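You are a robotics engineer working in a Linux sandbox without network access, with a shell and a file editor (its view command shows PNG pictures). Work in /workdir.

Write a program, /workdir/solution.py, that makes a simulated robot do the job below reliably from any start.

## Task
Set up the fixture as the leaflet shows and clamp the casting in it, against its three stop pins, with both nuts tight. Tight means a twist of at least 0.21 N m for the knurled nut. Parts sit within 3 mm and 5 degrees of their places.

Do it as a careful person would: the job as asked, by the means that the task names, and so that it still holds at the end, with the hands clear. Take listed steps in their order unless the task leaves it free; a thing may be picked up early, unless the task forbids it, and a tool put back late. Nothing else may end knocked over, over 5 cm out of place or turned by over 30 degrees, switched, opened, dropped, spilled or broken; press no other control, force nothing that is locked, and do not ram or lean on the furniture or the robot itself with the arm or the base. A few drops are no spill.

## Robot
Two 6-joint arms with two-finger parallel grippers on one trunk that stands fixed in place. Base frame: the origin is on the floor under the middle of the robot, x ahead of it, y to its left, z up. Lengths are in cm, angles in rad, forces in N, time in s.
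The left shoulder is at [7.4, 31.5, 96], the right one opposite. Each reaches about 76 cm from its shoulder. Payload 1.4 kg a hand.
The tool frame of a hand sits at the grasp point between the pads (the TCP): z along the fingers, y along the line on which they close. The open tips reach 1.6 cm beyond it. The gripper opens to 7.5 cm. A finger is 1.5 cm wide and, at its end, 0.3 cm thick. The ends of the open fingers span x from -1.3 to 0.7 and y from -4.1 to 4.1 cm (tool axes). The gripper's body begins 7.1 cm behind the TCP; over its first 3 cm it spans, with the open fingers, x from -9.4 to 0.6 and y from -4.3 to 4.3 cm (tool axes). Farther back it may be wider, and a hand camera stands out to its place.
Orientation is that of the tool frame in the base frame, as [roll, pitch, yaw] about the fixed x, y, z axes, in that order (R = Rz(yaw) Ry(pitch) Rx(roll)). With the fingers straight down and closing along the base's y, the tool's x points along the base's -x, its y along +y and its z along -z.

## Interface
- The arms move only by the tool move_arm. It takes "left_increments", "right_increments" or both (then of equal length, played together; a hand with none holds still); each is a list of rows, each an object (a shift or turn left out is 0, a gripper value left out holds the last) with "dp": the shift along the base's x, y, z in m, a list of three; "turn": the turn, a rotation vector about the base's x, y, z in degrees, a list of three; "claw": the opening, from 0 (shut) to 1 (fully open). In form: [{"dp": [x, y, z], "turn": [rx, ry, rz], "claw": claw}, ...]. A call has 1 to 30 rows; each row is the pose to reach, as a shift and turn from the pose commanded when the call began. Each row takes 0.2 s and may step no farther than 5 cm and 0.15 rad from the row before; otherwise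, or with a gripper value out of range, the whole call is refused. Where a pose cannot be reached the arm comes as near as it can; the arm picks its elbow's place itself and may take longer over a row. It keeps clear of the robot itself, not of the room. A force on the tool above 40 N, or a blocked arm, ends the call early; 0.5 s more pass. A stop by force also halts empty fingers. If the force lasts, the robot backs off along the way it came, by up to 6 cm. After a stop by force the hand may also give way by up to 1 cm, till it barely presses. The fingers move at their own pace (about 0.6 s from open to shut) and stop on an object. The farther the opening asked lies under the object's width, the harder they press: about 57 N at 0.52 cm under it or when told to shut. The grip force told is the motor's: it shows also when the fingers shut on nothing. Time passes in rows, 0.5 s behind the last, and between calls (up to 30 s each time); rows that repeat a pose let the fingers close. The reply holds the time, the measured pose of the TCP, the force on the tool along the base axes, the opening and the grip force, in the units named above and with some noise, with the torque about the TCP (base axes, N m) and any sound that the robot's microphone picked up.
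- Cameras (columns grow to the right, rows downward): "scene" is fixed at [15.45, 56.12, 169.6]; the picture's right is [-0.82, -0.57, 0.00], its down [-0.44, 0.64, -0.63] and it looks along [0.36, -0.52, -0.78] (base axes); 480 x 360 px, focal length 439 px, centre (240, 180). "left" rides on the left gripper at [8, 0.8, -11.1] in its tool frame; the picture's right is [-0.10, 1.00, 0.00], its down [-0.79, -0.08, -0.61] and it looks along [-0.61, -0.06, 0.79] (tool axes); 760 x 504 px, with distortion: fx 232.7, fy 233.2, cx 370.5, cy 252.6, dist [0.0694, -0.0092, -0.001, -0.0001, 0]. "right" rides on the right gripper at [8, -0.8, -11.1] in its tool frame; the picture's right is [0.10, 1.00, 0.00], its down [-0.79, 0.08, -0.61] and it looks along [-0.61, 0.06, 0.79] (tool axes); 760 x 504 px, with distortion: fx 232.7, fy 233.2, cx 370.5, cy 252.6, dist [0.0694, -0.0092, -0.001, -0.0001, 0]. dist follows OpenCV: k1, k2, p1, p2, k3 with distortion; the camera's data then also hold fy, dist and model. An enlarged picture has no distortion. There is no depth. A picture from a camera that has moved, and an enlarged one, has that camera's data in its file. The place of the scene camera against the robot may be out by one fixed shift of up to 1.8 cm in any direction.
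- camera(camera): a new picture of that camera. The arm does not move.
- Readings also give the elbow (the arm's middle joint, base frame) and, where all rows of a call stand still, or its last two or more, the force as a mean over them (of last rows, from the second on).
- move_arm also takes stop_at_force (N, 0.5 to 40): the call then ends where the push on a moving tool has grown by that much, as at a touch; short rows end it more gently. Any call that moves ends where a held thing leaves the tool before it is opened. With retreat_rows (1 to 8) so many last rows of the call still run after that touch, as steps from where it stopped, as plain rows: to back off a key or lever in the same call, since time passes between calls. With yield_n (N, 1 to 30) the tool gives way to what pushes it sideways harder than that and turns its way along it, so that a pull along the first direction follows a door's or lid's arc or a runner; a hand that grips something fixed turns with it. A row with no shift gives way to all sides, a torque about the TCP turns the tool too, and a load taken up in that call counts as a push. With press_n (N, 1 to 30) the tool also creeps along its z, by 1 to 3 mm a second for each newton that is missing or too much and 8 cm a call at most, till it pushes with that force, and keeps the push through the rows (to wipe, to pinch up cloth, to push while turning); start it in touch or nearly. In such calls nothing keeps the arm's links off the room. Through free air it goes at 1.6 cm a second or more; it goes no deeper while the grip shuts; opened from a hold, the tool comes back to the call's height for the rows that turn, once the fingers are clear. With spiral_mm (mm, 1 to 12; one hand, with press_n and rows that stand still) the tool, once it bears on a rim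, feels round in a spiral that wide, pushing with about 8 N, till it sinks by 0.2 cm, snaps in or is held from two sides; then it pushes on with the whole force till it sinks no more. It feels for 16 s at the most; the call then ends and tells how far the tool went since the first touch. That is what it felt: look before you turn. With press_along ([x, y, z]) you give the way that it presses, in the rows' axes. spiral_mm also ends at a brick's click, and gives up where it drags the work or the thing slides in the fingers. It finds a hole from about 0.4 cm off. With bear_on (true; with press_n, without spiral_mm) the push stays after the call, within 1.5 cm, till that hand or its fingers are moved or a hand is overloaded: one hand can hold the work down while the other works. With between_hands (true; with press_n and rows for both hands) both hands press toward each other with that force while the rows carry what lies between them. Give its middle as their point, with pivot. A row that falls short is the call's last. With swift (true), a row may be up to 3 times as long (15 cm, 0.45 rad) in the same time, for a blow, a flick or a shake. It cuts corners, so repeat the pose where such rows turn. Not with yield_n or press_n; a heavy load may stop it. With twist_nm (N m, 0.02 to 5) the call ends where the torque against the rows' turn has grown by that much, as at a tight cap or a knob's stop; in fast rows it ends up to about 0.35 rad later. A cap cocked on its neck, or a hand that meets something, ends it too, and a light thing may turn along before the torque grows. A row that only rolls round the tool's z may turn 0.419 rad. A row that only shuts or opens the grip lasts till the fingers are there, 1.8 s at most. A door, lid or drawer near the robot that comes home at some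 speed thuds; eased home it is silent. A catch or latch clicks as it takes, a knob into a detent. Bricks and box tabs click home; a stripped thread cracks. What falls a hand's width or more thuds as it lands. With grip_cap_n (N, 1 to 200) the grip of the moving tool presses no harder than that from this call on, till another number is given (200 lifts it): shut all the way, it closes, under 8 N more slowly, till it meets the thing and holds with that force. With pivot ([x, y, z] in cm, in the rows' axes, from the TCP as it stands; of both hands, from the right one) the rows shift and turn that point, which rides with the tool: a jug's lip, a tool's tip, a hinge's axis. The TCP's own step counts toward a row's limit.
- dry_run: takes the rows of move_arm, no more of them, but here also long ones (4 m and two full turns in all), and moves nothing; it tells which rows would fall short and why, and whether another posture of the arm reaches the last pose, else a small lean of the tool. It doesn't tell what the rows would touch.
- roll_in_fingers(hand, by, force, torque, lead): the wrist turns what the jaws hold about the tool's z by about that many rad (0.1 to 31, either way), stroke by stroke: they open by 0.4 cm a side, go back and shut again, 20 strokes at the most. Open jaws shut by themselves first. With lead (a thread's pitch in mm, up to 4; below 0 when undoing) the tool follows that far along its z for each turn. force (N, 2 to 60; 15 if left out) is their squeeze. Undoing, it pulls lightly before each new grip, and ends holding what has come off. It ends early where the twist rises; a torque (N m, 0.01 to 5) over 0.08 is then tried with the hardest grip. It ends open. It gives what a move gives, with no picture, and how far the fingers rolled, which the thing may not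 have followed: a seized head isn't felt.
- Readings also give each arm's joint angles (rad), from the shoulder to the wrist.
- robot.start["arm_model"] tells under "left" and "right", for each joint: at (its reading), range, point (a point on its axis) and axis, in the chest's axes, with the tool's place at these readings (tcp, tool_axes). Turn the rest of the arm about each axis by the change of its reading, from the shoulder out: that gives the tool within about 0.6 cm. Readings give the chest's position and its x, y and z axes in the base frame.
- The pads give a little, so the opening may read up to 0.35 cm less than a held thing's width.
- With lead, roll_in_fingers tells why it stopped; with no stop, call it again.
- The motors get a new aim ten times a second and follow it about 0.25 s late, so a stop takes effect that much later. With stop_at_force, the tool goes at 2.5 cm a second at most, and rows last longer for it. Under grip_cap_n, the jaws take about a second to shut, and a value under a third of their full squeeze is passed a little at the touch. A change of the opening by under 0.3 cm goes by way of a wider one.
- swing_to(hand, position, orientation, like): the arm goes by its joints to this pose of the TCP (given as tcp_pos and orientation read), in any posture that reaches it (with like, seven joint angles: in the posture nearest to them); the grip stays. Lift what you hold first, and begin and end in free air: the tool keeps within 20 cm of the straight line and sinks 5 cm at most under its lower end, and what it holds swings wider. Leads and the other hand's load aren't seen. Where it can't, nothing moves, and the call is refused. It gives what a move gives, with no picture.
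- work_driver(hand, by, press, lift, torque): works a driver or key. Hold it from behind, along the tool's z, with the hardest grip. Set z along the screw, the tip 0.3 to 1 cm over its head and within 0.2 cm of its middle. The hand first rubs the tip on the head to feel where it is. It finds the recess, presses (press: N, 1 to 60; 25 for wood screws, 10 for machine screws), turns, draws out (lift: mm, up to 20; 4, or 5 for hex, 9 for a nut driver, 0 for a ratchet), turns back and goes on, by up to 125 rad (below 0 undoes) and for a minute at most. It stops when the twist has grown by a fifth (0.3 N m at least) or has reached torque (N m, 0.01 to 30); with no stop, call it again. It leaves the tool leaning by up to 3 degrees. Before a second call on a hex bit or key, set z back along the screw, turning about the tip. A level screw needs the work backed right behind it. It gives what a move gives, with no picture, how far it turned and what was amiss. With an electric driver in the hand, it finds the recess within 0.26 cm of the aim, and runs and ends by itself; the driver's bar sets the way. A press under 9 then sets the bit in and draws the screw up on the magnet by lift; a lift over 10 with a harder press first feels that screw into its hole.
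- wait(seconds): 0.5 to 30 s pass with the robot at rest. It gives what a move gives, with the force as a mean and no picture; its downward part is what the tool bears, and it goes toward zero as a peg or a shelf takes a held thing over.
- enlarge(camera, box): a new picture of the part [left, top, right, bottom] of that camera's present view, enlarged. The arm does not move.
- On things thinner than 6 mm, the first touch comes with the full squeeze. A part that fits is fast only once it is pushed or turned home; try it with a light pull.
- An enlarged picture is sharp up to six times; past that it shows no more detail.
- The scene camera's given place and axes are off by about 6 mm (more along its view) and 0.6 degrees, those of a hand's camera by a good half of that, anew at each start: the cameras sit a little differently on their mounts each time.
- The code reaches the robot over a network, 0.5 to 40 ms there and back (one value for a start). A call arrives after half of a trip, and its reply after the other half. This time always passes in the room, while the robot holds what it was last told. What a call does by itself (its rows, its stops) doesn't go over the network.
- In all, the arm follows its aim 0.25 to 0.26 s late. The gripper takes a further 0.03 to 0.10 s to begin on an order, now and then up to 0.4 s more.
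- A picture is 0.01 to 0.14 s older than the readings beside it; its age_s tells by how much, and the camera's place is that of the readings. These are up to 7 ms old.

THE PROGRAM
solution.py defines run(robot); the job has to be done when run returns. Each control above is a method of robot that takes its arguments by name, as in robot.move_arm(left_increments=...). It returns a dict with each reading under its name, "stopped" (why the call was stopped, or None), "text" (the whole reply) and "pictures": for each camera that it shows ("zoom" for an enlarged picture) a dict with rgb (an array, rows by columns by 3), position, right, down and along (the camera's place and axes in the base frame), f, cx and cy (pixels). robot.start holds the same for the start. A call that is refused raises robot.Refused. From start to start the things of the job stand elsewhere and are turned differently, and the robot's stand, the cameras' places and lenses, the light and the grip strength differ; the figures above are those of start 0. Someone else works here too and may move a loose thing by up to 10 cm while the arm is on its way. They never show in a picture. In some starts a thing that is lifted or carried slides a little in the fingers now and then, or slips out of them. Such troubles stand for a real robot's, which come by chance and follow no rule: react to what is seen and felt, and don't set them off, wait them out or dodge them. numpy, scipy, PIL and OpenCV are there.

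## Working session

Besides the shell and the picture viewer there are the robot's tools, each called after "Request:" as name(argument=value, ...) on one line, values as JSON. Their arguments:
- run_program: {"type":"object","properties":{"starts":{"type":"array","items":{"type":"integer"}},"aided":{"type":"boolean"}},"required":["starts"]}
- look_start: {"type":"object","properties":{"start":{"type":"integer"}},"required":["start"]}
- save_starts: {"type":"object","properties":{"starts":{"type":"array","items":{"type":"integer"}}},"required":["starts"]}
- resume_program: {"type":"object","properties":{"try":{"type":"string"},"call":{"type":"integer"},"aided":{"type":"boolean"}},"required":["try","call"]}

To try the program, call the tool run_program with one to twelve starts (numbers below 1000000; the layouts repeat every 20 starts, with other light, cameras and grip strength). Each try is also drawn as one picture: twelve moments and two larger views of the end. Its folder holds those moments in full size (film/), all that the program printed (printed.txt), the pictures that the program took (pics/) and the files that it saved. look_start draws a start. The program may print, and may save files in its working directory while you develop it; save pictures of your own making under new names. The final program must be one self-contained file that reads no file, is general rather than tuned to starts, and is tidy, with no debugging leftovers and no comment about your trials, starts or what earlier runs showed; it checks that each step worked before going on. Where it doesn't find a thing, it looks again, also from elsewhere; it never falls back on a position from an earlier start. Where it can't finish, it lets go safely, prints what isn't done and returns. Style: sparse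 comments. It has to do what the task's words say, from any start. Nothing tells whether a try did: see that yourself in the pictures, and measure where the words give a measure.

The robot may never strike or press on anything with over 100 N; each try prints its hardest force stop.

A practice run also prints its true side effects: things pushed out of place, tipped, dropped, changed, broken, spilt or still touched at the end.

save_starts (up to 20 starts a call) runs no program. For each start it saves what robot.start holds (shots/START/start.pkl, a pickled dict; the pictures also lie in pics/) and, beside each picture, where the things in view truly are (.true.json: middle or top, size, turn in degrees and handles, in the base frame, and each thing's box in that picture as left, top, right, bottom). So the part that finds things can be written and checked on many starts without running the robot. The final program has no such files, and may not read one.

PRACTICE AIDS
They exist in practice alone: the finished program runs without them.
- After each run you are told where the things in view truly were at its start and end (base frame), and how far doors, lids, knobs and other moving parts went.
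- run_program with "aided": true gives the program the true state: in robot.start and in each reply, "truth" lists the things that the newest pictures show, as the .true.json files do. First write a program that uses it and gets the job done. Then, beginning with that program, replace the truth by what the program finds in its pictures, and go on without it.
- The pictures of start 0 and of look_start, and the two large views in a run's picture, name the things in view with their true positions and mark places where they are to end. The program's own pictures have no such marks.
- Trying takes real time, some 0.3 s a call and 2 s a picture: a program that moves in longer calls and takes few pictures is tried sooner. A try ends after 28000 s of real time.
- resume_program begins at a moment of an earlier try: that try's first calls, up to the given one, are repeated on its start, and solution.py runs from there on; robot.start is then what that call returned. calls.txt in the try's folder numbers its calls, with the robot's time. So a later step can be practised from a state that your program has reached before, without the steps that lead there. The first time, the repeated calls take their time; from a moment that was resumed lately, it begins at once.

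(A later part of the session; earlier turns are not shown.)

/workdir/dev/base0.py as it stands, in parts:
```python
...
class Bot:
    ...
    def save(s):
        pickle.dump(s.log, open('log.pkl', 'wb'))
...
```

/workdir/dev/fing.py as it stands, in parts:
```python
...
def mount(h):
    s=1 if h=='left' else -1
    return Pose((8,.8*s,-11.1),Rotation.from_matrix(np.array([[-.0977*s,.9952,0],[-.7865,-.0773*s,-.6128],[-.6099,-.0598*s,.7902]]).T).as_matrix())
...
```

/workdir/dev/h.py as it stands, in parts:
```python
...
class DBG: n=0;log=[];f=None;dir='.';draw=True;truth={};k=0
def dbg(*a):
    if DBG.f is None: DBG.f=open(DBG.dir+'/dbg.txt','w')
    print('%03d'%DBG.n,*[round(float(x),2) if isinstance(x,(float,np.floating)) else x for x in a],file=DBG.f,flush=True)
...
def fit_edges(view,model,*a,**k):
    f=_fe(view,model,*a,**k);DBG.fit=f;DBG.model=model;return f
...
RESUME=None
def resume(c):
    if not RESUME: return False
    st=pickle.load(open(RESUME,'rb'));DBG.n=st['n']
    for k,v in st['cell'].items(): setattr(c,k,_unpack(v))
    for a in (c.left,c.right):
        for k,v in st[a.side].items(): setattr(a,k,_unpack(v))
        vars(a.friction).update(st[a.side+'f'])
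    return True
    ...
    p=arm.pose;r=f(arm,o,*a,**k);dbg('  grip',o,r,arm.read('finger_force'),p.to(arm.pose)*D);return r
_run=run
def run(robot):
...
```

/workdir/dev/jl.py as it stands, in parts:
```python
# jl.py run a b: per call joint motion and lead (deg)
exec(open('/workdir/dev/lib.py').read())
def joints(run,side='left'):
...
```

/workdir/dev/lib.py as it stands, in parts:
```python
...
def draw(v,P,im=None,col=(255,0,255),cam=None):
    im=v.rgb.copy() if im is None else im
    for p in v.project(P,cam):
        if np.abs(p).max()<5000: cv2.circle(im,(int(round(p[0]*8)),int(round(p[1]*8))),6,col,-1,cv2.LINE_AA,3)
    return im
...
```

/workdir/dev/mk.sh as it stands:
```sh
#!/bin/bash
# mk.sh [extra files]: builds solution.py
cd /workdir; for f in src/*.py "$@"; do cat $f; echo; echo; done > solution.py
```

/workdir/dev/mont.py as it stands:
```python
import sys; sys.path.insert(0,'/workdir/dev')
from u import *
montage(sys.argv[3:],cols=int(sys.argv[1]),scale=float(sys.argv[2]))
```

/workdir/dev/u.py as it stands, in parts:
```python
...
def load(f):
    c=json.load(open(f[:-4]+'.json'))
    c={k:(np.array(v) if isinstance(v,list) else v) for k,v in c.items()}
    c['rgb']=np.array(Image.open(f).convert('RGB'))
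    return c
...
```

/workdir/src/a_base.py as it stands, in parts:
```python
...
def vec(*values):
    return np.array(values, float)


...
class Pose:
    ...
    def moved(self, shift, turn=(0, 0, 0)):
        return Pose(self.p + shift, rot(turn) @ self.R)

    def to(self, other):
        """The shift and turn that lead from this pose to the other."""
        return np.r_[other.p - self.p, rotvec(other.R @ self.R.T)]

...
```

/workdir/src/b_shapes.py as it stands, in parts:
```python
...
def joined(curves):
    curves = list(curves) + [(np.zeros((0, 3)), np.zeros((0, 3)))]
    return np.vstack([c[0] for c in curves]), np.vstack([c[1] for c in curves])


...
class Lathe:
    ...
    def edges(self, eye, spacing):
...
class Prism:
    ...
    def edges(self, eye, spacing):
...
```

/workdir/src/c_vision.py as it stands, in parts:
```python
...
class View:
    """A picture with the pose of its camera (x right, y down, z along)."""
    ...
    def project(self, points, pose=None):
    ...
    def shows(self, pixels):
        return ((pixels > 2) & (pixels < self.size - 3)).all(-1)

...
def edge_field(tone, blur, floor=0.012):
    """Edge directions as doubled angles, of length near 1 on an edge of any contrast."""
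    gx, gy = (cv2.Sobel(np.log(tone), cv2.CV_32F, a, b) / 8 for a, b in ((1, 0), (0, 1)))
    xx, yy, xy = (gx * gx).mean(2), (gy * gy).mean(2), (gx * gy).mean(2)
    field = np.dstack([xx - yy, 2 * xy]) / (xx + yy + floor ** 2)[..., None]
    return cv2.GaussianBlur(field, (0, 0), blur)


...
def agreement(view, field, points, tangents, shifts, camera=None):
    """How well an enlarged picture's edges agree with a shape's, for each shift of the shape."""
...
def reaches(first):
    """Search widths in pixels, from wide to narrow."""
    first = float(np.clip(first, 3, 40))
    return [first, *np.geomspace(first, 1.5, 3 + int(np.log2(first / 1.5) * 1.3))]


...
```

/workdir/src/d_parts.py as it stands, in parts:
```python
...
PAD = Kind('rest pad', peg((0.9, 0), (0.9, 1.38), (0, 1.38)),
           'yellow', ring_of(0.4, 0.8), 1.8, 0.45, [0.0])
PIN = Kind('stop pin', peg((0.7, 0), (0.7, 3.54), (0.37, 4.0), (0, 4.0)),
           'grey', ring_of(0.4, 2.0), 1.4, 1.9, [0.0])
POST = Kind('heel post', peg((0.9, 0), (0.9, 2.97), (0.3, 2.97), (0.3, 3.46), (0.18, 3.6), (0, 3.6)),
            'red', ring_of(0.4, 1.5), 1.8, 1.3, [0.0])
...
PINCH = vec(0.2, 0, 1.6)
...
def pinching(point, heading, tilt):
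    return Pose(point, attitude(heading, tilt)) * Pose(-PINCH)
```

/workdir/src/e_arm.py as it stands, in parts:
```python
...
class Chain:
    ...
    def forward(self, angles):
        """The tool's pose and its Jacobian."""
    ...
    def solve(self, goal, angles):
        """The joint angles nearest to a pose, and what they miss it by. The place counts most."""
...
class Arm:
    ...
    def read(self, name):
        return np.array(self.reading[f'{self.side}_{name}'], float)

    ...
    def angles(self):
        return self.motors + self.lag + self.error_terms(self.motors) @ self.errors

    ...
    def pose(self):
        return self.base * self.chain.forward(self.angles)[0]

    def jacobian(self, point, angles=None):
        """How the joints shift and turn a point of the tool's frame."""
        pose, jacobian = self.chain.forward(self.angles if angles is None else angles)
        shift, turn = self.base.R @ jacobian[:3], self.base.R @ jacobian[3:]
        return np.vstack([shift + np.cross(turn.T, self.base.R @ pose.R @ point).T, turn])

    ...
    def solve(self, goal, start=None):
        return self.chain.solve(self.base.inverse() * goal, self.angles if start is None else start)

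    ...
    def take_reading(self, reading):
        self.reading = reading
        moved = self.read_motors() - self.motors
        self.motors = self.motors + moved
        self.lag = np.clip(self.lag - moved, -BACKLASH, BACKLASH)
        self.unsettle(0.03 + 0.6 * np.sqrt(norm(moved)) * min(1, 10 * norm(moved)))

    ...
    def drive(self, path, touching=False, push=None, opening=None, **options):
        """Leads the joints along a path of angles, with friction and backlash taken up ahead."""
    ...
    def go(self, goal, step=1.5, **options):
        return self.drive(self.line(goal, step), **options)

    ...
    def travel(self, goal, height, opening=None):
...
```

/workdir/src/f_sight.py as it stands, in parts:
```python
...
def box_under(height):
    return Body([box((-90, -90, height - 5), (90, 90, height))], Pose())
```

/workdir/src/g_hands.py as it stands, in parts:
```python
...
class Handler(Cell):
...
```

View /tmp/m.png

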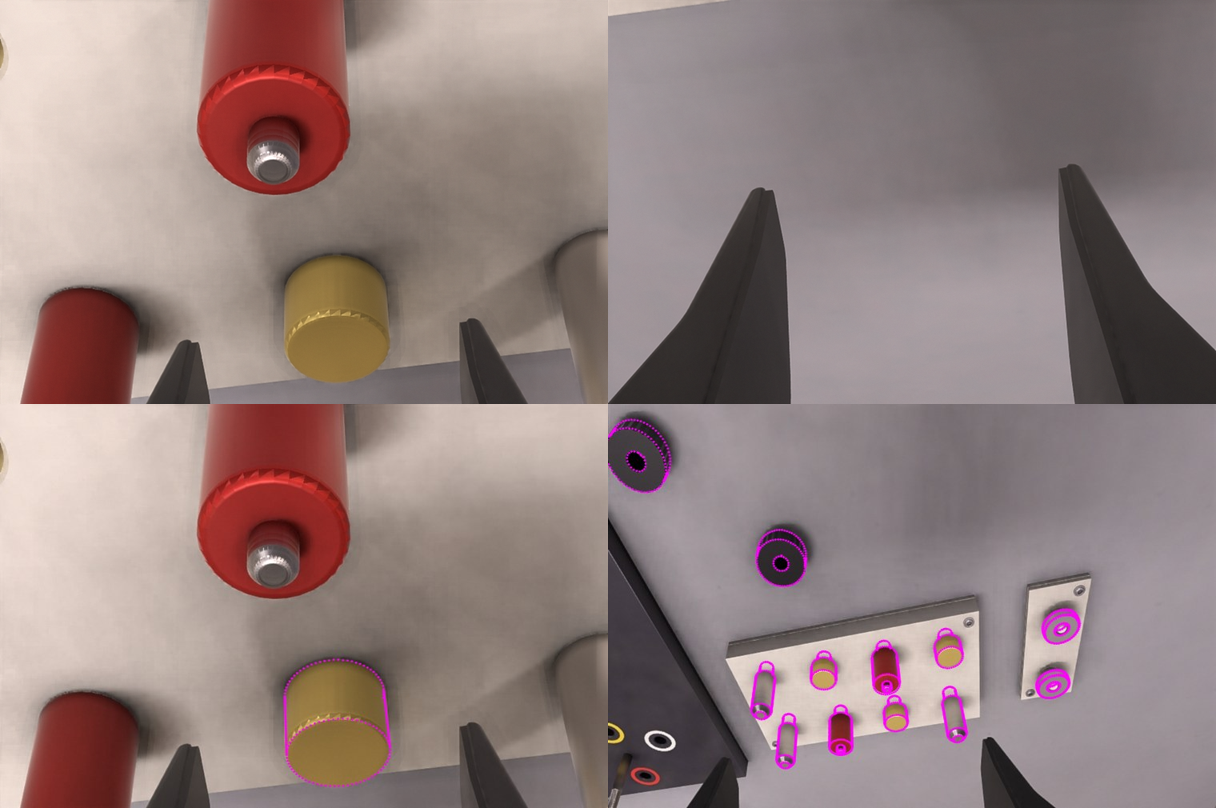

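```bash
cd /workdir; python3 - <<'E'
import pickle,numpy as np
np.set_printoptions(precision=3,suppress=True,linewidth=200)
s,log=pickle.load(open('runs/014_start21/log.pkl','rb'))
for i in (52,53,54,55):
    n,k,r=log[i]
    print(i+1,n,{a:(b if a!='left_increments' else len(b)) for a,b in k.items()})
    if i==54:
        for row in k['left_increments']: print('   ',np.array(row['dp'])*100,np.array(row['turn']))
    print('   ',r.get('left_tcp_pos'),r.get('left_orientation'),r.get('left_joint angles'),r.get('left_wrist_force'),r.get('stopped'))
    if i==54: print(r['text'])
E
```

```text
53 move_arm {'left_increments': 19}
    [58.68, 27.25, 81.11] [3.115, 0.234, 3.042] [0.061, 1.162, 0.0, 0.686, 1.058, 1.588, -0.037] [-11.7, 1.3, 0.3] None
54 enlarge {'camera': 'left', 'box': [295, 151, 434, 243]}
    None None None None None
55 move_arm {'left_increments': 5}
    [ 0.675  0.176 -0.563] [-0.478  0.493  0.006]
    [ 2.057  0.117 -1.033] [-0.874 -2.149 -0.129]
    [ 2.057  0.107 -1.543] [-0.864 -1.969 -0.133]
    [ 2.057  0.097 -2.053] [-0.855 -1.8   -0.136]
    [ 2.057  0.097 -2.053] [-0.855 -1.8   -0.136]
    [60.48, 27.21, 78.19] [3.126, 0.244, 3.042] [0.056, 1.356, 0.0, 0.419, 1.122, 1.576, -0.042] [3.5, -0.4, 0.3] None
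t: 95.4
left_tcp_pos: [60.48, 27.21, 78.19]
left_orientation: [3.126, 0.244, 3.042]
left_wrist_force: [3.5, -0.4, 0.3]
left_torque: [0.02, 0.08, 0.0]
left_gripper_width: 3.85
left_finger_force: 0.1
left_joint angles: [0.056, 1.356, 0.0, 0.419, 1.122, 1.576, -0.042]
left_elbow: [33.66, 28.63, 101.56]
right_tcp_pos: [41.67, -27.43, 97.68]
right_orientation: [-3.131, 0.263, -3.06]
right_wrist_force: [0.6, -0.1, 0.4]
right_torque: [-0.01, 0.06, -0.04]
right_gripper_width: 7.48
right_finger_force: 0.1
right_joint angles: [0.077, 0.25, 0.0, 1.545, 1.084, 1.581, -0.005]
right_elbow: [14.39, -29.37, 121.52]
left joints allow a turn about the tool's z of: [1.92, -2.094]
chest position: [-0.01, 0.01, 95.99]
chest axes: [[1.0, 0.0, 0.0], [0.0, 1.0, 0.0], [0.0, 0.0, 1.0]]
56 enlarge {'camera': 'left', 'box': [306, 190, 433, 274]}
    None None None None None
```

```bash
cd /workdir; ls runs/014_start21/film runs/014_start21/pics | head -60; python3 - <<'E'
from PIL import Image
import glob
f=sorted(glob.glob('/workdir/runs/014_start21/film/*'))
print([Image.open(x).size for x in f[-4:]])
im=Image.open('/workdir/runs/014_start21/film.png');print(im.size)
E
```

```text
runs/014_start21/film:
00_0s.png
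01_5s.png
02_18s.png
03_29s.png
04_35s.png
05_42s.png
06_59s.png
07_66s.png
08_71s.png
09_76s.png
10_93s.png
11_95s.png

runs/014_start21/pics:
000_left.json
000_left.png
000_right.json
000_right.png
000_scene.json
000_scene.png
008_zoom.json
008_zoom.png
009_left.json
009_left.png
011_zoom.json
011_zoom.png
014_zoom.json
014_zoom.png
015_zoom.json
015_zoom.png
018_zoom.json
018_zoom.png
020_zoom.json
020_zoom.png
026_zoom.json
026_zoom.png
029_zoom.json
029_zoom.png
032_zoom.json
032_zoom.png
039_zoom.json
039_zoom.png
042_zoom.json
042_zoom.png
044_zoom.json
044_zoom.png
051_zoom.json
051_zoom.png
053_zoom.json
053_zoom.png
064_zoom.json
064_zoom.png
067_zoom.json
067_zoom.png
069_zoom.json
069_zoom.png
[(640, 400), (640, 400), (640, 400), (640, 400)]
(1280, 1000)
```

View /workdir/runs/014_start21/film.png

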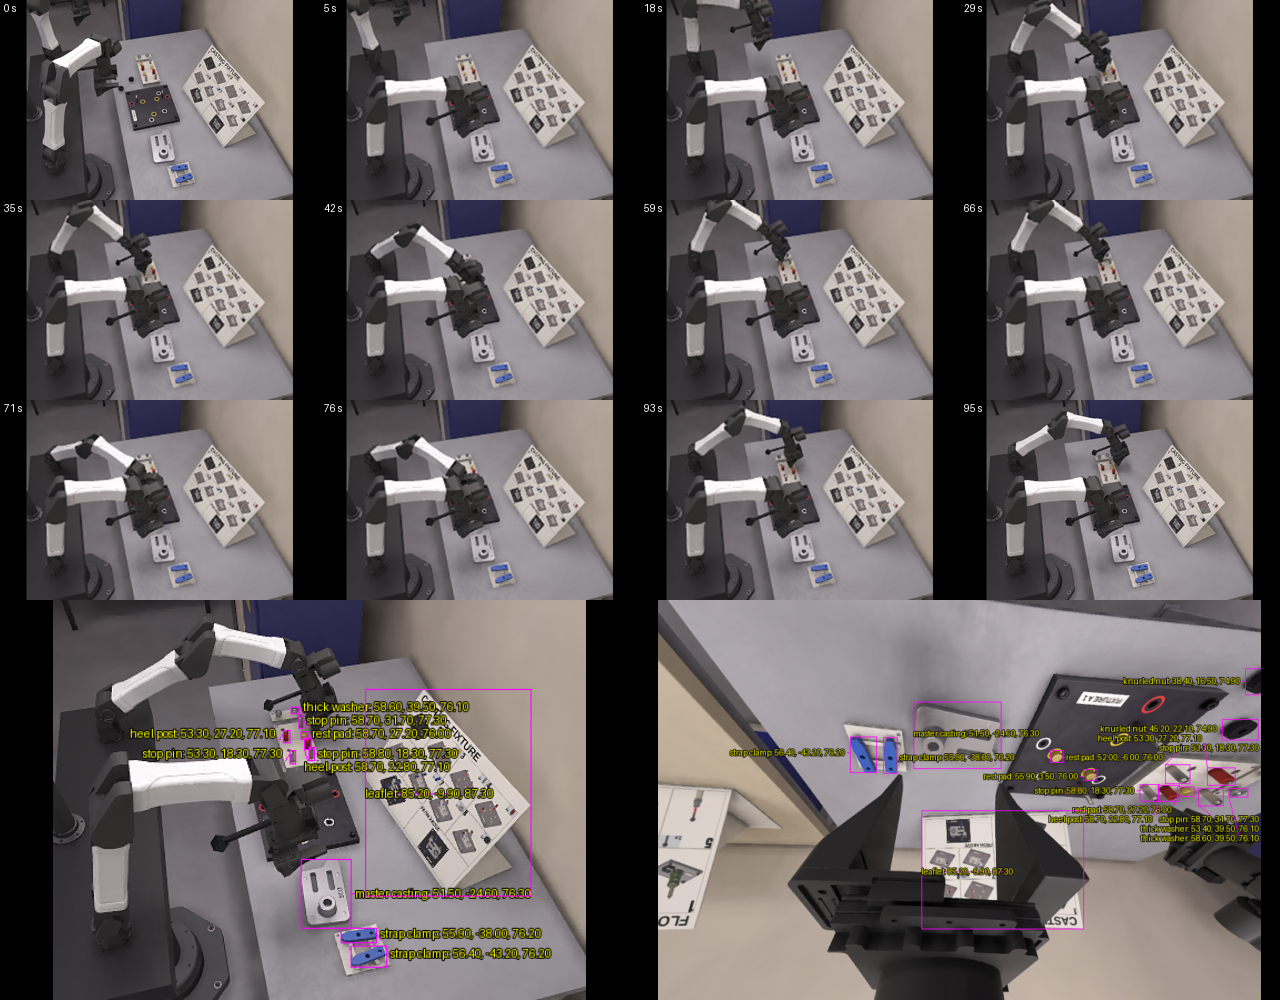

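```bash
cd /workdir; cat runs/014_start21/pics/067_zoom.json; echo; cat runs/014_start21/pics/069_zoom.json; echo; tail -8 runs/014_start21/calls.txt | cut -c1-200; python3 - <<'E'
import pickle,numpy as np
np.set_printoptions(precision=3,suppress=True,linewidth=200)
s,log=pickle.load(open('runs/014_start21/log.pkl','rb'))
for i,(n,k,r) in enumerate(log):
    if n=='move_arm' and i>28: print(i+1,r.get('t'),r.get('left_tcp_pos'),r.get('left_joint angles'),r.get('left_wrist_force'))
    elif n=='enlarge' and i>28: print(i+1,k,r['pictures']['zoom'].get('age_s'),r['pictures']['zoom']['position'])
E
```

```text
{"position": [48.4, 28.82, 90.09], "right": [0.1872, 0.9812, 0.047], "down": [0.6109, -0.1538, 0.7767], "along": [0.7693, -0.1167, -0.6282], "f": 1279.9, "cx": 412.2, "cy": 553.2, "age_s": 0.039}
{"position": [50.13, 28.94, 87.03], "right": [0.1896, 0.9812, 0.0368], "down": [0.6028, -0.1459, 0.7845], "along": [0.7751, -0.1265, -0.6191], "f": 1400.6, "cx": 385.8, "cy": 375.0, "age_s": 0.015}
49 80.0 s move_arm
50 81.3 s move_arm
51 82.9 s move_arm
52 82.9 s enlarge
53 93.3 s move_arm
54 93.3 s enlarge
55 95.4 s move_arm
56 95.5 s enlarge
30 49.8 [55.64, 3.93, 77.37] [0.517, 1.035, 0.0, 1.145, 0.457, 1.738, 0.201] [0.0, 0.2, 0.2]
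31 51.4 [55.64, 4.05, 79.46] [0.517, 1.0, 0.0, 1.122, 0.518, 1.738, 0.201] [0.6, 0.3, -2.4]
32 {'camera': 'left', 'box': [273, 136, 465, 263]} 0.019 [43.65  7.83 85.08]
33 59.3 [52.92, 31.61, 80.9] [-0.026, 0.672, 0.0, 1.642, 0.379, 1.581, -0.044] [0.8, -1.2, 2.0]
34 {'camera': 'left', 'box': [294, 134, 439, 230]} 0.019 [40.87 32.35 87.46]
35 61.4 [52.94, 31.83, 77.86] [-0.031, 0.733, 0.0, 1.674, 0.286, 1.578, -0.049] [0.3, -0.8, 2.3]
36 {'camera': 'left', 'box': [305, 173, 431, 257]} 0.015 [40.89 32.62 84.44]
37 62.7 [52.94, 31.77, 77.21] [-0.031, 0.75, 0.0, 1.674, 0.274, 1.576, -0.047] [1.4, 0.0, 1.2]
38 64.0 [52.97, 31.74, 77.2] [-0.031, 0.75, 0.0, 1.674, 0.274, 1.576, -0.047] [-3.1, -0.6, 1.0]
39 65.6 [52.66, 31.66, 79.47] [-0.028, 0.7, 0.0, 1.655, 0.353, 1.578, -0.047] [-0.1, -0.1, -2.8]
40 71.0 [51.54, -5.37, 80.19] [0.661, 1.213, 0.0, 0.648, 0.86, 1.564, -0.038] [-3.1, 3.7, 0.1]
41 {'camera': 'left', 'box': [210, 111, 528, 322]} 0.018 [42.93  2.85 87.09]
42 73.2 [52.38, -5.19, 79.55] [0.653, 1.22, 0.0, 0.667, 0.813, 1.571, -0.038] [-5.9, 3.9, 1.0]
43 {'camera': 'left', 'box': [292, 167, 446, 268]} 0.04 [43.51  3.01 86.12]
44 75.2 [52.57, -5.41, 79.55] [0.653, 1.22, 0.0, 0.67, 0.798, 1.571, -0.033] [-1.2, -0.3, 0.9]
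45 76.1 [52.51, -5.38, 79.38] [0.653, 1.223, 0.0, 0.67, 0.799, 1.571, -0.037] [-2.0, 1.8, 0.6]
46 77.0 [52.48, -5.38, 79.36] [0.653, 1.225, 0.0, 0.665, 0.805, 1.571, -0.035] [-6.9, 5.9, -0.7]
47 78.1 [52.3, -5.3, 77.73] [0.654, 1.162, 0.0, 0.867, 0.625, 1.571, -0.035] [2.4, -3.0, -3.0]
48 79.0 [52.16, -5.35, 77.66] [0.656, 1.161, 0.0, 0.874, 0.621, 1.573, -0.033] [1.7, -1.4, 1.8]
49 80.0 [52.21, -5.34, 77.65] [0.654, 1.162, 0.0, 0.871, 0.623, 1.569, -0.033] [-4.2, 2.4, 0.1]
50 81.3 [52.28, -5.3, 77.67] [0.654, 1.162, 0.0, 0.869, 0.623, 1.569, -0.033] [0.5, 0.7, -0.9]
51 82.9 [52.23, -5.15, 79.66] [0.653, 1.138, 0.0, 0.838, 0.686, 1.569, -0.033] [-0.1, 0.1, -2.0]
52 {'camera': 'left', 'box': [274, 136, 465, 262]} 0.016 [43.14  3.17 85.77]
53 93.3 [58.68, 27.25, 81.11] [0.061, 1.162, 0.0, 0.686, 1.058, 1.588, -0.037] [-11.7, 1.3, 0.3]
54 {'camera': 'left', 'box': [295, 151, 434, 243]} 0.039 [48.4  28.82 90.09]
55 95.4 [60.48, 27.21, 78.19] [0.056, 1.356, 0.0, 0.419, 1.122, 1.576, -0.042] [3.5, -0.4, 0.3]
56 {'camera': 'left', 'box': [306, 190, 433, 274]} 0.015 [50.13 28.94 87.03]
```

```bash
cd /workdir; python3 dev/mont.py 3 0.55 runs/014_start21/o_014.jpg runs/014_start21/o_016.jpg runs/014_start21/o_034.jpg runs/014_start21/o_036.jpg runs/014_start21/o_054.jpg runs/014_start21/pics/069_zoom.png; sed -n '25,40p' runs/014_start21/dbg.txt | cut -c1-200
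```

```text
025   nudge [ 0.18 -0.06 -0.03] -> [-0.04  0.05 -0.11] [ 0.60 -0.00  0.60]
026  reg l True 0.93 268 [ 0.01  0.00  0.02 -0.03 -0.03  0.02]
026  held True 0.79* [ 0.01  0.00 -0.02 -0.10  0.05  0.07] at [ 3.94  3.46  0.39] 0.5 -4.34
027   go [ 0.10 -0.01  0.43  0.14 -0.15  0.25] F [ 1.10  0.60  1.10]
027   lift 0.72 [-0.11 -0.00]
027   lift 0.72 [-0.11 -0.00]
028   go [ 0.08  0.00  0.14  0.08 -0.02  0.23] F [-0.70  0.80  3.90]
028   lift -0.04 [-0.08 -0.01]
028 LIFT -0.04
030   grip 3.8 3.76 0.1 [-0.01  0.00 -0.01  0.03  0.01 -0.05]
031   go [ 0.05 -0.03  0.40 -0.11 -0.15 -0.01] F [ 0.60  0.30 -2.40]
032  reg l True 0.91 351 [ 0.01  0.10 -0.02  0.08  0.04  0.07]
032 INSPECT rest pad True 0.79* 0.55 0.39 [-0.01  0.01 -0.03 -0.11 -0.25  0.00]
032 CHECKPOINT
032 PLAN rest pad [ 1.31 31.79 -0.00] [ 0.00 -6.00  0.00] h1 t29 o3.8 m0.80 h-38 t29 o3.8 m0.72 3.29
033   travel l [-0.03 -0.06 -0.01 -0.23  0.02  0.11] elb 1.64 fr [-0.05 -0.07 -0.13  0.05  0.02 -0.16] [ 0.23  0.74  0.46  0.49  0.32  0.19]
```

View /tmp/m.png

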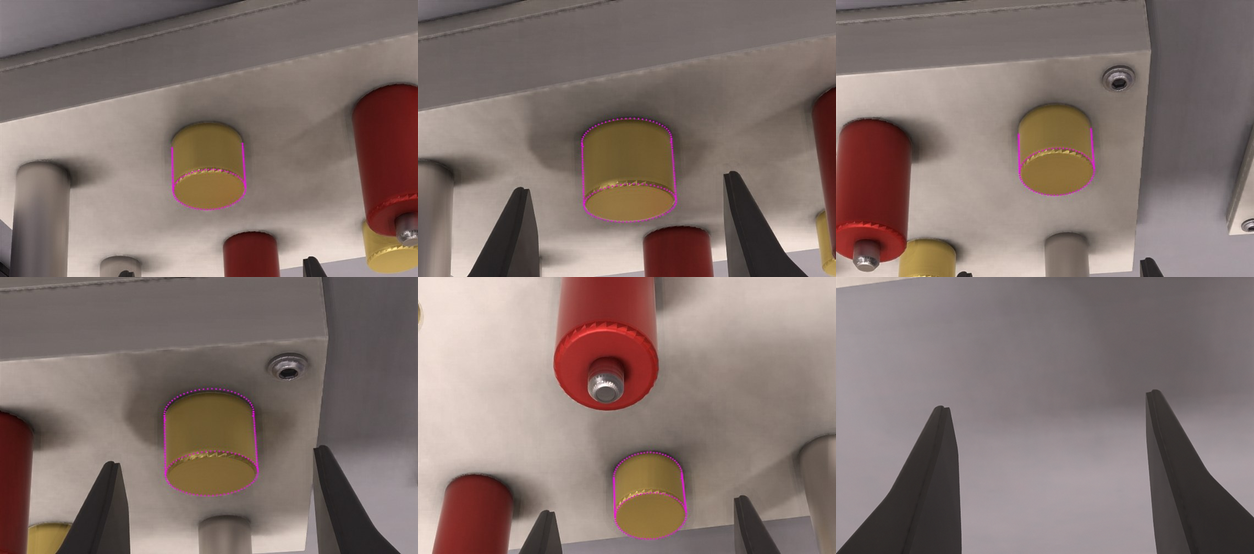

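```bash
cd /workdir; python3 - <<'E'
from PIL import Image
ims=[Image.open('runs/014_start21/film/'+f).crop((220,10,420,230)).resize((600,660),Image.LANCZOS) for f in ('10_93s.png','11_95s.png')]
m=Image.new('RGB',(1200,660));[m.paste(i,(600*k,0)) for k,i in enumerate(ims)];m.save('/tmp/m.png')
E
cat dev/shape.py | head -50; cat dev/lib.py
```

```text
# multi-view parametric shape fit: make(params)->list of Body
def shapefit(views,make,x0,sig,reaches=(20,12,8,5,3,2),spacing=.12,csig=(1,1,1,.04,.04,.04),others=lambda i:()):
    x0=np.array(x0,float);sig=np.array(sig,float);n=len(x0);csig=np.array(csig)
    z=np.zeros(n+6*len(views));S=np.r_[sig,np.tile(csig,len(views))]
    def cam(z,i): y=z[n+6*i:n+6*i+6]*csig; return views[i].pose.moved(y[:3],y[3:])
    for reach in reaches:
        B=make(x0+z[:n]*sig);Bs=[make(x0+(z[:n]+.02*np.eye(n)[k])*sig) for k in range(n)]
        A=[];O=[];W=[]
        for i,v in enumerate(views):
            c=cam(z,i)
            for j,b in enumerate(B):
                P,T=b.edges(c.p,spacing,[o for o in B if o is not b]+list(others(i)))
                if not len(P): continue
                P,T=b.pose(P),T@b.pose.R.T
                px,nr=image_normals(v,P,T,c);k=v.shows(px)
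                if k.sum()<2: continue
                P,T,px,nr=P[k],T[k],px[k],nr[k]
                o,s=edge_offsets(v,px,nr,reach,np.zeros(len(px),bool));J=np.zeros((len(P),len(z)))
                def allp(b): return b.pose(joined(s.edges(b.pose.inverse()(c.p),spacing) for s in b.solids)[0])
                from scipy.spatial import cKDTree
                for m in range(n):
                    Q=allp(Bs[m][j]);Q=Q[cKDTree(Q).query(P)[1]];d=Q-P;d-=T*(d*T).sum(1)[:,None];d[np.linalg.norm(d,axis=1)>.1*sig[m]+.004]=0
                    J[:,m]=((v.project(P+d,c)-px)*nr).sum(1)/.02
                for m in range(6):
                    z2=z.copy();z2[n+6*i+m]+=1e-3;J[:,n+6*i+m]=((v.project(P,cam(z2,i))-px)*nr).sum(1)*1e3
                A.append(J);O.append(o);W.append(np.clip((s-.004)/.02,0,1))
        A=np.vstack(A);O=np.concatenate(O);W=np.concatenate(W);d=np.zeros(len(z));no=max(reach/4,.5)
        for w in (4,2,1,1):
            ww=W/(1+((O-A@d)/(w*no))**2)**2/(3*no)**2;N=A.T@(A*ww[:,None])+np.eye(len(z));d=np.linalg.solve(N,A.T@(ww*O)-z)
        z+=d
    print('x',x0+z[:n]*sig,'\nsd',np.sqrt(np.diag(np.linalg.inv(N)))[:n]*sig,'med',np.median(np.abs(O-A@d)))
    B=make(x0+z[:n]*sig);ims=[]
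    for i,v in enumerate(views):
        c=cam(z,i);print(' cam',z[n+6*i:n+6*i+3]*csig[:3],np.degrees(z[n+6*i+3:n+6*i+6]*csig[3:]));v.pose=c
        ims.append(overlay(v,B,spacing))
    return x0+z[:n]*sig,ims
def overlay(v,B,spacing=.12):
    im=v.rgb.copy()
    for b in B: draw(v,b.pose(b.edges(v.pose.p,spacing,[o for o in B if o is not b])[0]),im)
    return im
def pnp(v,P,px):
    P=np.array(P,float);px=np.array(px,float);p0=v.pose
    r=least_squares(lambda y:np.r_[(v.project(P,p0.moved(y[:3],y[3:]))-px).ravel(),y[:3]*.5,y[3:]*20],np.zeros(6));v.pose=p0.moved(r.x[:3],r.x[3:]);print('pnp',r.x,np.abs(r.fun).max())
def V(f): c=u.load(f); return View(c,readpose(c))
import sys,glob,pickle,json,time; sys.path.insert(0,'/workdir/dev')
import u
for _f in sorted(glob.glob('/workdir/src/[a-y]_*.py')): exec(compile(open(_f).read(),_f,'exec'))
from scipy.optimize import least_squares
np.set_printoptions(precision=3,suppress=True,linewidth=200)
def readpose(c): return Pose(c['position'],Rotation.from_matrix(np.array([c['right'],c['down'],c['along']]).T).as_matrix())
def draw(v,P,im=None,col=(255,0,255),cam=None):
    im=v.rgb.copy() if im is None else im
    for p in v.project(P,cam):
        if np.abs(p).max()<5000: cv2.circle(im,(int(round(p[0]*8)),int(round(p[1]*8))),6,col,-1,cv2.LINE_AA,3)
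    return im
def ortho(v,x0,x1,y0,y1,z,s,grid=1):
    A,B=np.meshgrid(np.arange(x1,x0,-1/s),np.arange(y1,y0,-1/s),indexing='ij')
    im=sample(v.rgb,v.project(np.stack([A,B,A*0+z],-1)))
    if grid:
        for k in np.arange(np.ceil(x0+.01),x1,grid): im[int(round((x1-k)*s))%im.shape[0],::5]=(0,255,0) if k%5 else (255,0,0)
        for k in np.arange(np.ceil(y0+.01),y1,grid): im[::5,int(round((y1-k)*s))%im.shape[1]]=(0,255,0) if k%5 else (255,0,0)
    return im
```

View /tmp/m.png

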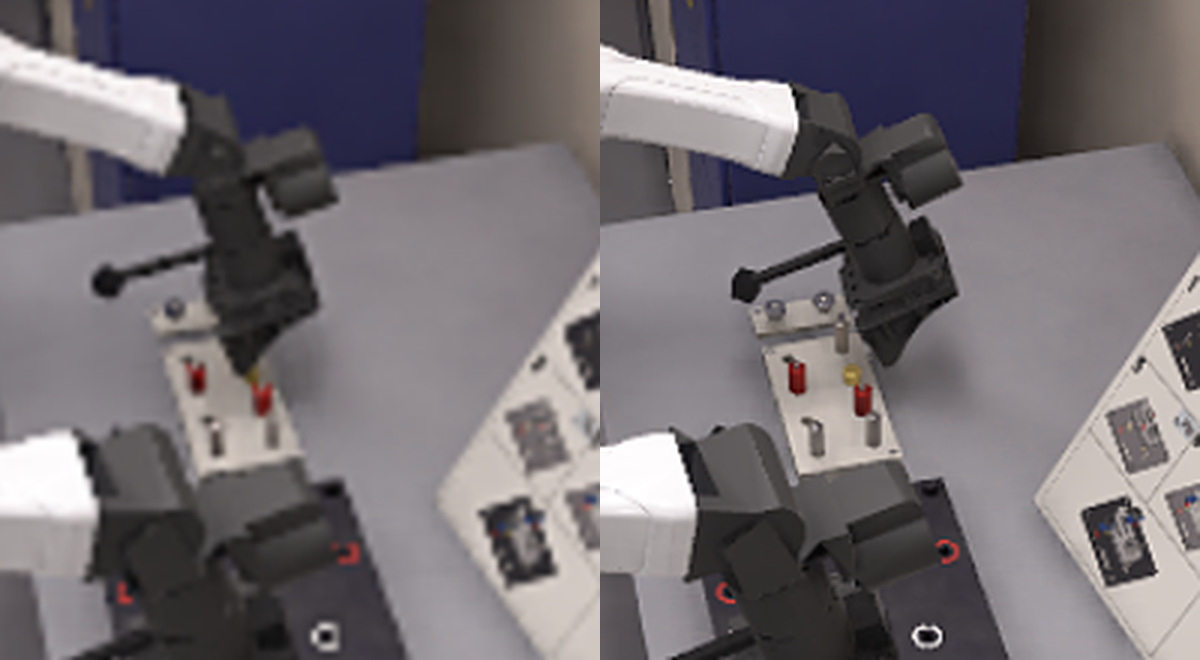

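```bash
cd /workdir; cat > /tmp/a.py <<'E'
exec(open('/workdir/dev/lib.py').read())
exec(open('/workdir/dev/h.py').read().split('_run=run')[0])
from PIL import Image
DBG.dir='/tmp/rp';import os;os.makedirs('/tmp/rp',exist_ok=True)
d='/workdir/runs/014_start21'
start,log=pickle.load(open(d+'/log.pkl','rb'))
class R: pass
r=R();r.start=start
c=Handler(r);RESUME=d+'/ck_052.pkl';resume(c);arm=c.left
arm.take_reading(log[52][2])
pic=dict(log[53][2]['pictures']['zoom'],rgb=np.array(Image.open(d+'/pics/067_zoom.png').convert('RGB')))
cam=arm.pose*arm.mount
v=View(pic,cam)
print('errors',np.degrees(arm.errors),'\nangles',arm.angles,'tip',arm.pose(PINCH))
B=[t for t in c.loose if t.kind in (PAD,PIN,POST)]
im=v.rgb.copy()
for b in B: draw(v,b.pose(b.edges(cam.p,.1,[box_under(-.1)])[0]),im)
J=arm.jacobian(arm.mount.p)
best=[]
for k in range(6):
  for a in np.radians(np.arange(-8,8.1,.25)):
    an=arm.angles.copy();an[k]+=a
    cm=arm.base*arm.chain.forward(an)[0]*arm.mount
    P,T=joined((b.pose(p),t) for b in B for p,t in [b.edges(cm.p,.2,[box_under(-.1)])])
    ok=v.shows(v.project(P,cm))
    if ok.sum()<60: continue
    best.append((float(agreement(v,edge_field(v.tone,4),P[ok],T[ok],np.zeros((1,3)),cm)[0]),k,np.degrees(a),cm))
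best.sort(key=lambda x:-x[0]);print([x[:3] for x in best[:6]])
cm=best[0][3]
def model(val,fr):
    p=cm.moved(val[:3],val[3:]);fr=fr or joined((b.pose(p_),t) for b in B for p_,t in [b.edges(p.p,.1,[box_under(-.1)]+[o for o in B if o is not b])])
    return *fr,p,fr
f=fit_edges(v,model,[1,1,1,.06,.06,.06],reaches(30));p=model(f.values,None)[2]
print(f.support,cam.to(p)*D,np.sqrt(np.diag(f.spread))*D)
print('joints',np.degrees(np.linalg.solve(J,cam.to(p))))
im2=draw(v,model(f.values,None)[0],cam=p)
Image.fromarray(np.hstack([im,im2])).save('/tmp/m.png')
E
python3 /tmp/a.py
```

```text
errors [-0.51  0.56 -1.02 -2.55 -0.69  2.14  0.00 -0.53  0.92  0.25  0.17 -0.01] 
angles [ 0.05  1.18  0.66  1.01  1.58  0.00] tip [  6.56  27.61   3.49]
[(0.16765905916690826, 3, np.float64(4.25)), (0.16017234325408936, 3, np.float64(4.0)), (0.14337901771068573, 3, np.float64(4.5)), (0.1316898614168167, 3, np.float64(-7.0)), (0.12998369336128235, 3, np.float64(-6.75)), (0.12785767018795013, 3, np.float64(3.7499999999999996))]
0.7622504537205081 [-0.81 -0.23 -0.27 -0.36  2.51  0.08] [ 0.01  0.02  0.02  0.08  0.07  0.03]
joints [ 0.20 -0.49  2.41  0.56 -0.41  0.40]
```

View /tmp/m.png

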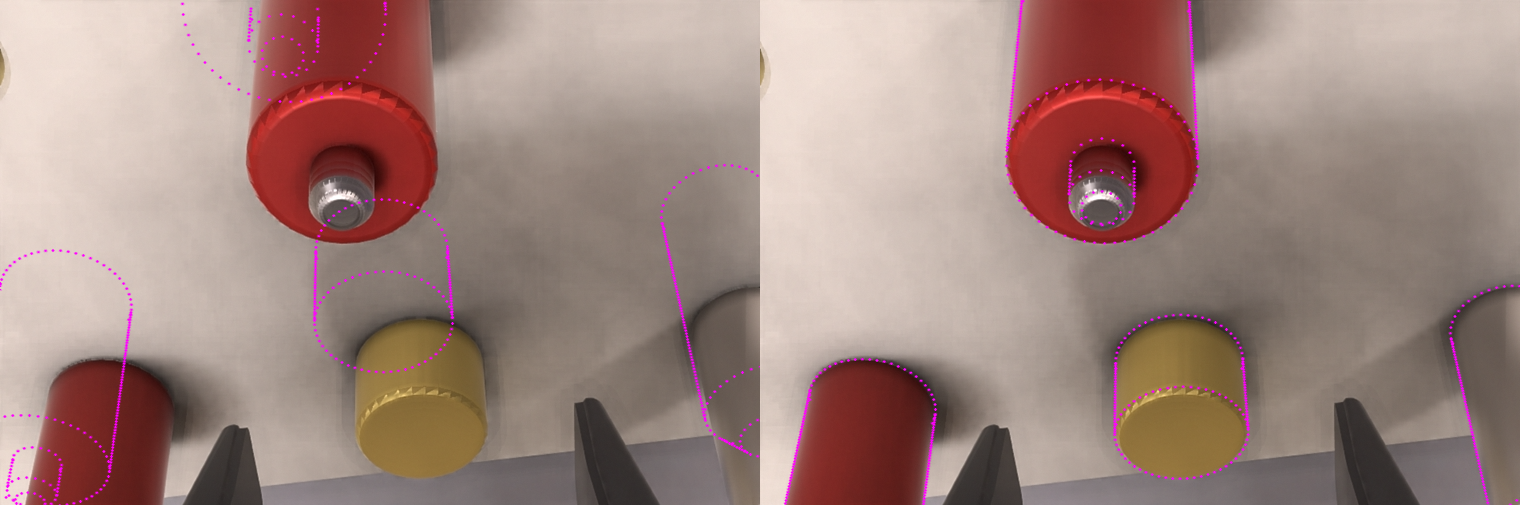

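```bash
cd /workdir; cat > solution.py <<'E'
import pickle
def run(robot):
    out=[]
    def show(r): print(r['t'],r['left_tcp_pos'],r['left_joint angles'],r['left_wrist_force'],r['left_torque'])
    show(robot.start)
    for i in range(3): robot.camera(camera='left')
    for i in range(3):
        show(robot.wait(seconds=0.5));robot.camera(camera='left')
    s,log=pickle.load(open('/workdir/runs/014_start21/log.pkl','rb'))
    show(robot.move_arm(**log[54][1]))
    robot.camera(camera='left')
    for i in range(3):
        show(robot.wait(seconds=0.5));robot.camera(camera='left')
E
```

```text
(no output)
```

Request:
resume_program(try="014_start21", call=53)

```text
start 21: the program ran to its end; ended at 102 s after 17 calls; force stops 0; side effects: none; picture: runs/015_start21/film.png
truly, at the start (base frame, cm): rest pad middle [53.3, 31.7, 76.0], turned -90.0 degrees; rest pad middle [53.3, 22.7, 76.0], turned -90.0 degrees; rest pad middle [58.7, 27.2, 76.0], turned -90.0 degrees; stop pin middle [58.7, 31.7, 77.3], turned -90.0 degrees; stop pin middle [58.8, 18.3, 77.3], turned -90.0 degrees; stop pin middle [53.3, 18.3, 77.3], turned -90.0 degrees; heel post middle [53.3, 27.2, 77.1], turned -90.0 degrees; heel post middle [58.7, 22.8, 77.1], turned -90.0 degrees; master casting middle [51.5, -24.6, 76.3], turned -96.0 degrees; strap clamp middle [55.9, -38.0, 76.2], turned -96.0 degrees; thick washer middle [53.4, 39.5, 76.1], turned -90.0 degrees; strap clamp middle [56.4, -43.2, 76.2], turned -83.0 degrees; thick washer middle [58.6, 39.5, 76.1], turned -90.0 degrees; knurled nut middle [38.4, 16.5, 74.9], turned -114.0 degrees; knurled nut middle [45.2, 22.1, 74.9], turned -111.0 degrees
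truly, at the end (base frame, cm): rest pad middle [52.0, -6.0, 76.0], turned -129.0 degrees; rest pad middle [55.9, 3.5, 76.0], turned -94.0 degrees; rest pad middle [58.7, 27.2, 76.0], turned -90.0 degrees; stop pin middle [58.7, 31.7, 77.3], turned -90.0 degrees; stop pin middle [58.8, 18.3, 77.3], turned -90.0 degrees; stop pin middle [53.3, 18.3, 77.3], turned -90.0 degrees; heel post middle [53.3, 27.2, 77.1], turned -90.0 degrees; heel post middle [58.7, 22.8, 77.1], turned -90.0 degrees; master casting middle [51.5, -24.6, 76.3], turned -96.0 degrees; strap clamp middle [55.9, -38.0, 76.2], turned -96.0 degrees; thick washer middle [53.4, 39.5, 76.1], turned -90.0 degrees; strap clamp middle [56.4, -43.2, 76.2], turned -83.0 degrees; thick washer middle [58.6, 39.5, 76.1], turned -90.0 degrees; knurled nut middle [38.4, 16.5, 74.9], turned -114.0 degrees; knurled nut middle [45.2, 22.1, 74.9], turned -111.0 degrees; leaflet middle [85.2, -9.9, 87.3], turned -79.0 degrees
93.5 [58.69, 27.28, 81.0] [0.059, 1.166, 0.0, 0.684, 1.058, 1.588, -0.038] [-13.7, 1.0, 0.1] [-0.01, -0.07, -0.01]
94.7 [58.81, 27.25, 81.21] [0.061, 1.166, 0.0, 0.677, 1.059, 1.588, -0.038] [-10.7, -0.1, 0.0] [0.0, -0.07, 0.02]
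95.7 [58.82, 27.25, 81.22] [0.061, 1.166, 0.0, 0.677, 1.059, 1.588, -0.038] [-9.4, -0.4, -0.7] [0.0, -0.01, 0.0]
96.8 [58.83, 27.25, 81.22] [0.061, 1.166, 0.0, 0.677, 1.059, 1.588, -0.038] [-10.4, 1.0, -0.2] [-0.01, -0.05, 0.04]
98.4 [60.73, 27.19, 78.54] [0.058, 1.339, 0.0, 0.442, 1.103, 1.58, -0.04] [1.4, -1.3, -0.1] [0.05, 0.04, 0.05]
99.5 [60.66, 27.18, 78.43] [0.058, 1.339, 0.0, 0.447, 1.101, 1.58, -0.04] [6.1, -0.6, 0.5] [0.02, 0.08, 0.07]
100.5 [60.66, 27.19, 78.43] [0.058, 1.337, 0.0, 0.447, 1.101, 1.58, -0.04] [4.7, 0.1, 1.1] [0.0, 0.06, 0.01]
101.6 [60.66, 27.2, 78.43] [0.058, 1.337, 0.0, 0.447, 1.101, 1.58, -0.04] [5.4, -0.3, -0.1] [0.04, 0.04, 0.01]
```

```bash
cd /workdir; ls runs/015_start21/pics | grep png; python3 - <<'E'
from PIL import Image
import glob
f=sorted(glob.glob('/workdir/runs/015_start21/pics/*left.png'))[-10:]
m=Image.new('RGB',(5*280,2*280))
for k,x in enumerate(f): m.paste(Image.open(x).crop((290,110,450,270)).resize((280,280)),(280*(k%5),280*(k//5)))
m.save('/tmp/m.png')
E
tail -20 runs/015_start21/calls.txt
```

```text
068_left.png
069_left.png
070_left.png
072_left.png
074_left.png
076_left.png
078_left.png
081_left.png
083_left.png
085_left.png
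51 83.1 s move_arm
52 83.1 s enlarge
53 93.5 s move_arm
54 93.5 s camera
55 93.6 s camera
56 93.6 s camera
57 94.7 s wait
58 94.7 s camera
59 95.7 s wait
60 95.8 s camera
61 96.8 s wait
62 96.8 s camera
63 98.4 s move_arm
64 98.4 s camera
65 99.5 s wait
66 99.5 s camera
67 100.5 s wait
68 100.5 s camera
69 101.6 s wait
70 101.6 s camera
```

View /tmp/m.png

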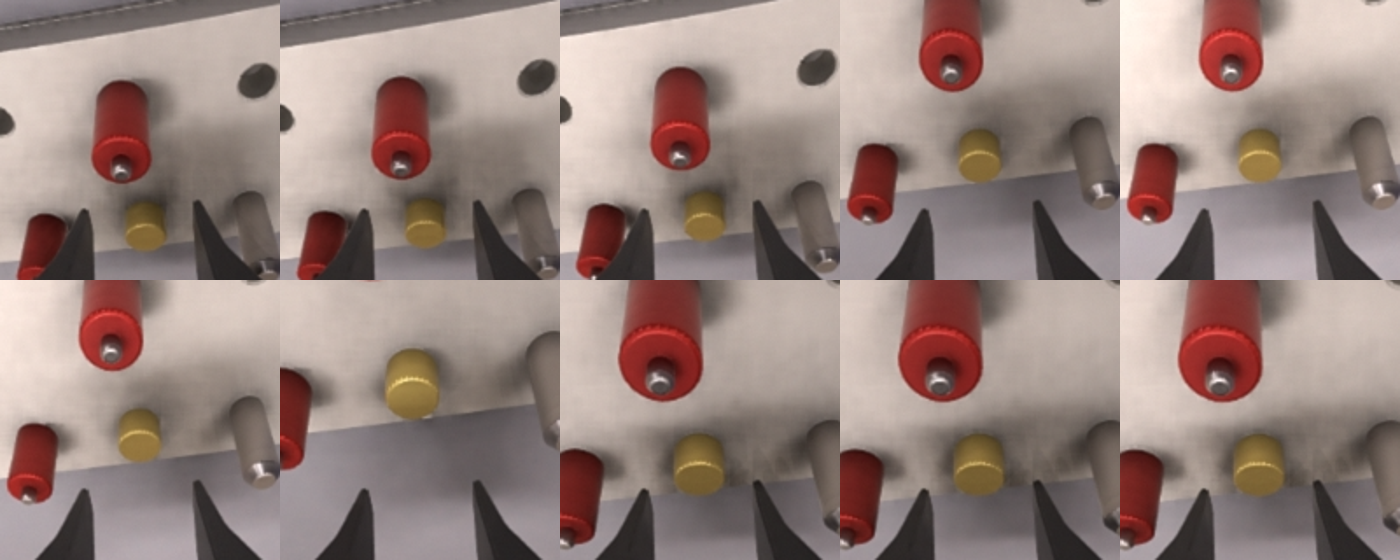

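```bash
cd /workdir; cat > dev/x3.py <<'E'
def run(robot):
    c=Handler(robot);arm=c.left;resume(c)
    def track(tag):
        ims=[];t0=time.process_time()
        for dt in (0,.15,.15,.15,.15,.3,.8):
            time.sleep(dt);r=robot.enlarge(camera='left',box=[270,60,470,192]);ims.append((r['pictures']['zoom']['rgb'],r['pictures']['zoom']['position']))
        g=[cv2.cvtColor(i,cv2.COLOR_RGB2GRAY).astype(np.float32) for i,_ in ims];w=cv2.createHanningWindow(g[0].shape[::-1],cv2.CV_32F)
        s=np.array([cv2.phaseCorrelate(x,g[-1],w)[0] for x in g[:-1]])/3.8/233*57.3
        dbg(tag,'v',s[:,1],'u',s[:,0],'read',np.array(ims[0][1])-ims[-1][1])
        arm.take_reading(robot.wait(seconds=.5))
    for pt,tilt in ((vec(1,25,9),30),(vec(6,25,9),18)):
        arm.travel(pinching(pt,0,tilt),13);track('travel %s'%arm.motors)
        for k,d,n in ((1,-4,2),(1,4,2),(2,-6,2),(2,6,2),(3,-8,2),(3,8,2),(0,5,2)):
            arm.drive(list(np.linspace(arm.angles,arm.angles+np.radians(d)*np.eye(6)[k],n+1)[1:]));track('joint %d %d'%(k,d))
        for dz in (-3,3):
            a=arm.motors;arm.go(arm.pose.moved(dz*Z));track('z %d %s'%(dz,np.degrees(arm.motors-a)))
E
cat > dev/r.py <<'E'
RESUME='/workdir/runs/014_start21/ck_052.pkl'
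E
dev/mk.sh dev/x3.py dev/h.py dev/r.py
```

```text
(no output)
```

Request:
resume_program(try="014_start21", call=52)

```text
start 21: the program ran to its end; ended at 178 s after 180 calls; force stops 0; side effects: none; picture: runs/016_start21/film.png
truly, at the start (base frame, cm): rest pad middle [53.3, 31.7, 76.0], turned -90.0 degrees; rest pad middle [53.3, 22.7, 76.0], turned -90.0 degrees; rest pad middle [58.7, 27.2, 76.0], turned -90.0 degrees; stop pin middle [58.7, 31.7, 77.3], turned -90.0 degrees; stop pin middle [58.8, 18.3, 77.3], turned -90.0 degrees; stop pin middle [53.3, 18.3, 77.3], turned -90.0 degrees; heel post middle [53.3, 27.2, 77.1], turned -90.0 degrees; heel post middle [58.7, 22.8, 77.1], turned -90.0 degrees; master casting middle [51.5, -24.6, 76.3], turned -96.0 degrees; strap clamp middle [55.9, -38.0, 76.2], turned -96.0 degrees; thick washer middle [53.4, 39.5, 76.1], turned -90.0 degrees; strap clamp middle [56.4, -43.2, 76.2], turned -83.0 degrees; thick washer middle [58.6, 39.5, 76.1], turned -90.0 degrees; knurled nut middle [38.4, 16.5, 74.9], turned -114.0 degrees; knurled nut middle [45.2, 22.1, 74.9], turned -111.0 degrees
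truly, at the end (base frame, cm): rest pad middle [52.0, -6.0, 76.0], turned -129.0 degrees; rest pad middle [55.9, 3.5, 76.0], turned -94.0 degrees; rest pad middle [58.7, 27.2, 76.0], turned -90.0 degrees; stop pin middle [58.7, 31.7, 77.3], turned -90.0 degrees; stop pin middle [58.8, 18.3, 77.3], turned -90.0 degrees; stop pin middle [53.3, 18.3, 77.3], turned -90.0 degrees; heel post middle [53.3, 27.2, 77.1], turned -90.0 degrees; heel post middle [58.7, 22.8, 77.1], turned -90.0 degrees; master casting middle [51.5, -24.6, 76.3], turned -96.0 degrees; strap clamp middle [55.9, -38.0, 76.2], turned -96.0 degrees; thick washer middle [53.4, 39.5, 76.1], turned -90.0 degrees; strap clamp middle [56.4, -43.2, 76.2], turned -83.0 degrees; thick washer middle [58.6, 39.5, 76.1], turned -90.0 degrees; knurled nut middle [38.4, 16.5, 74.9], turned -114.0 degrees; knurled nut middle [45.2, 22.1, 74.9], turned -111.0 degrees; leaflet middle [85.2, -9.9, 87.3], turned -79.0 degrees
```

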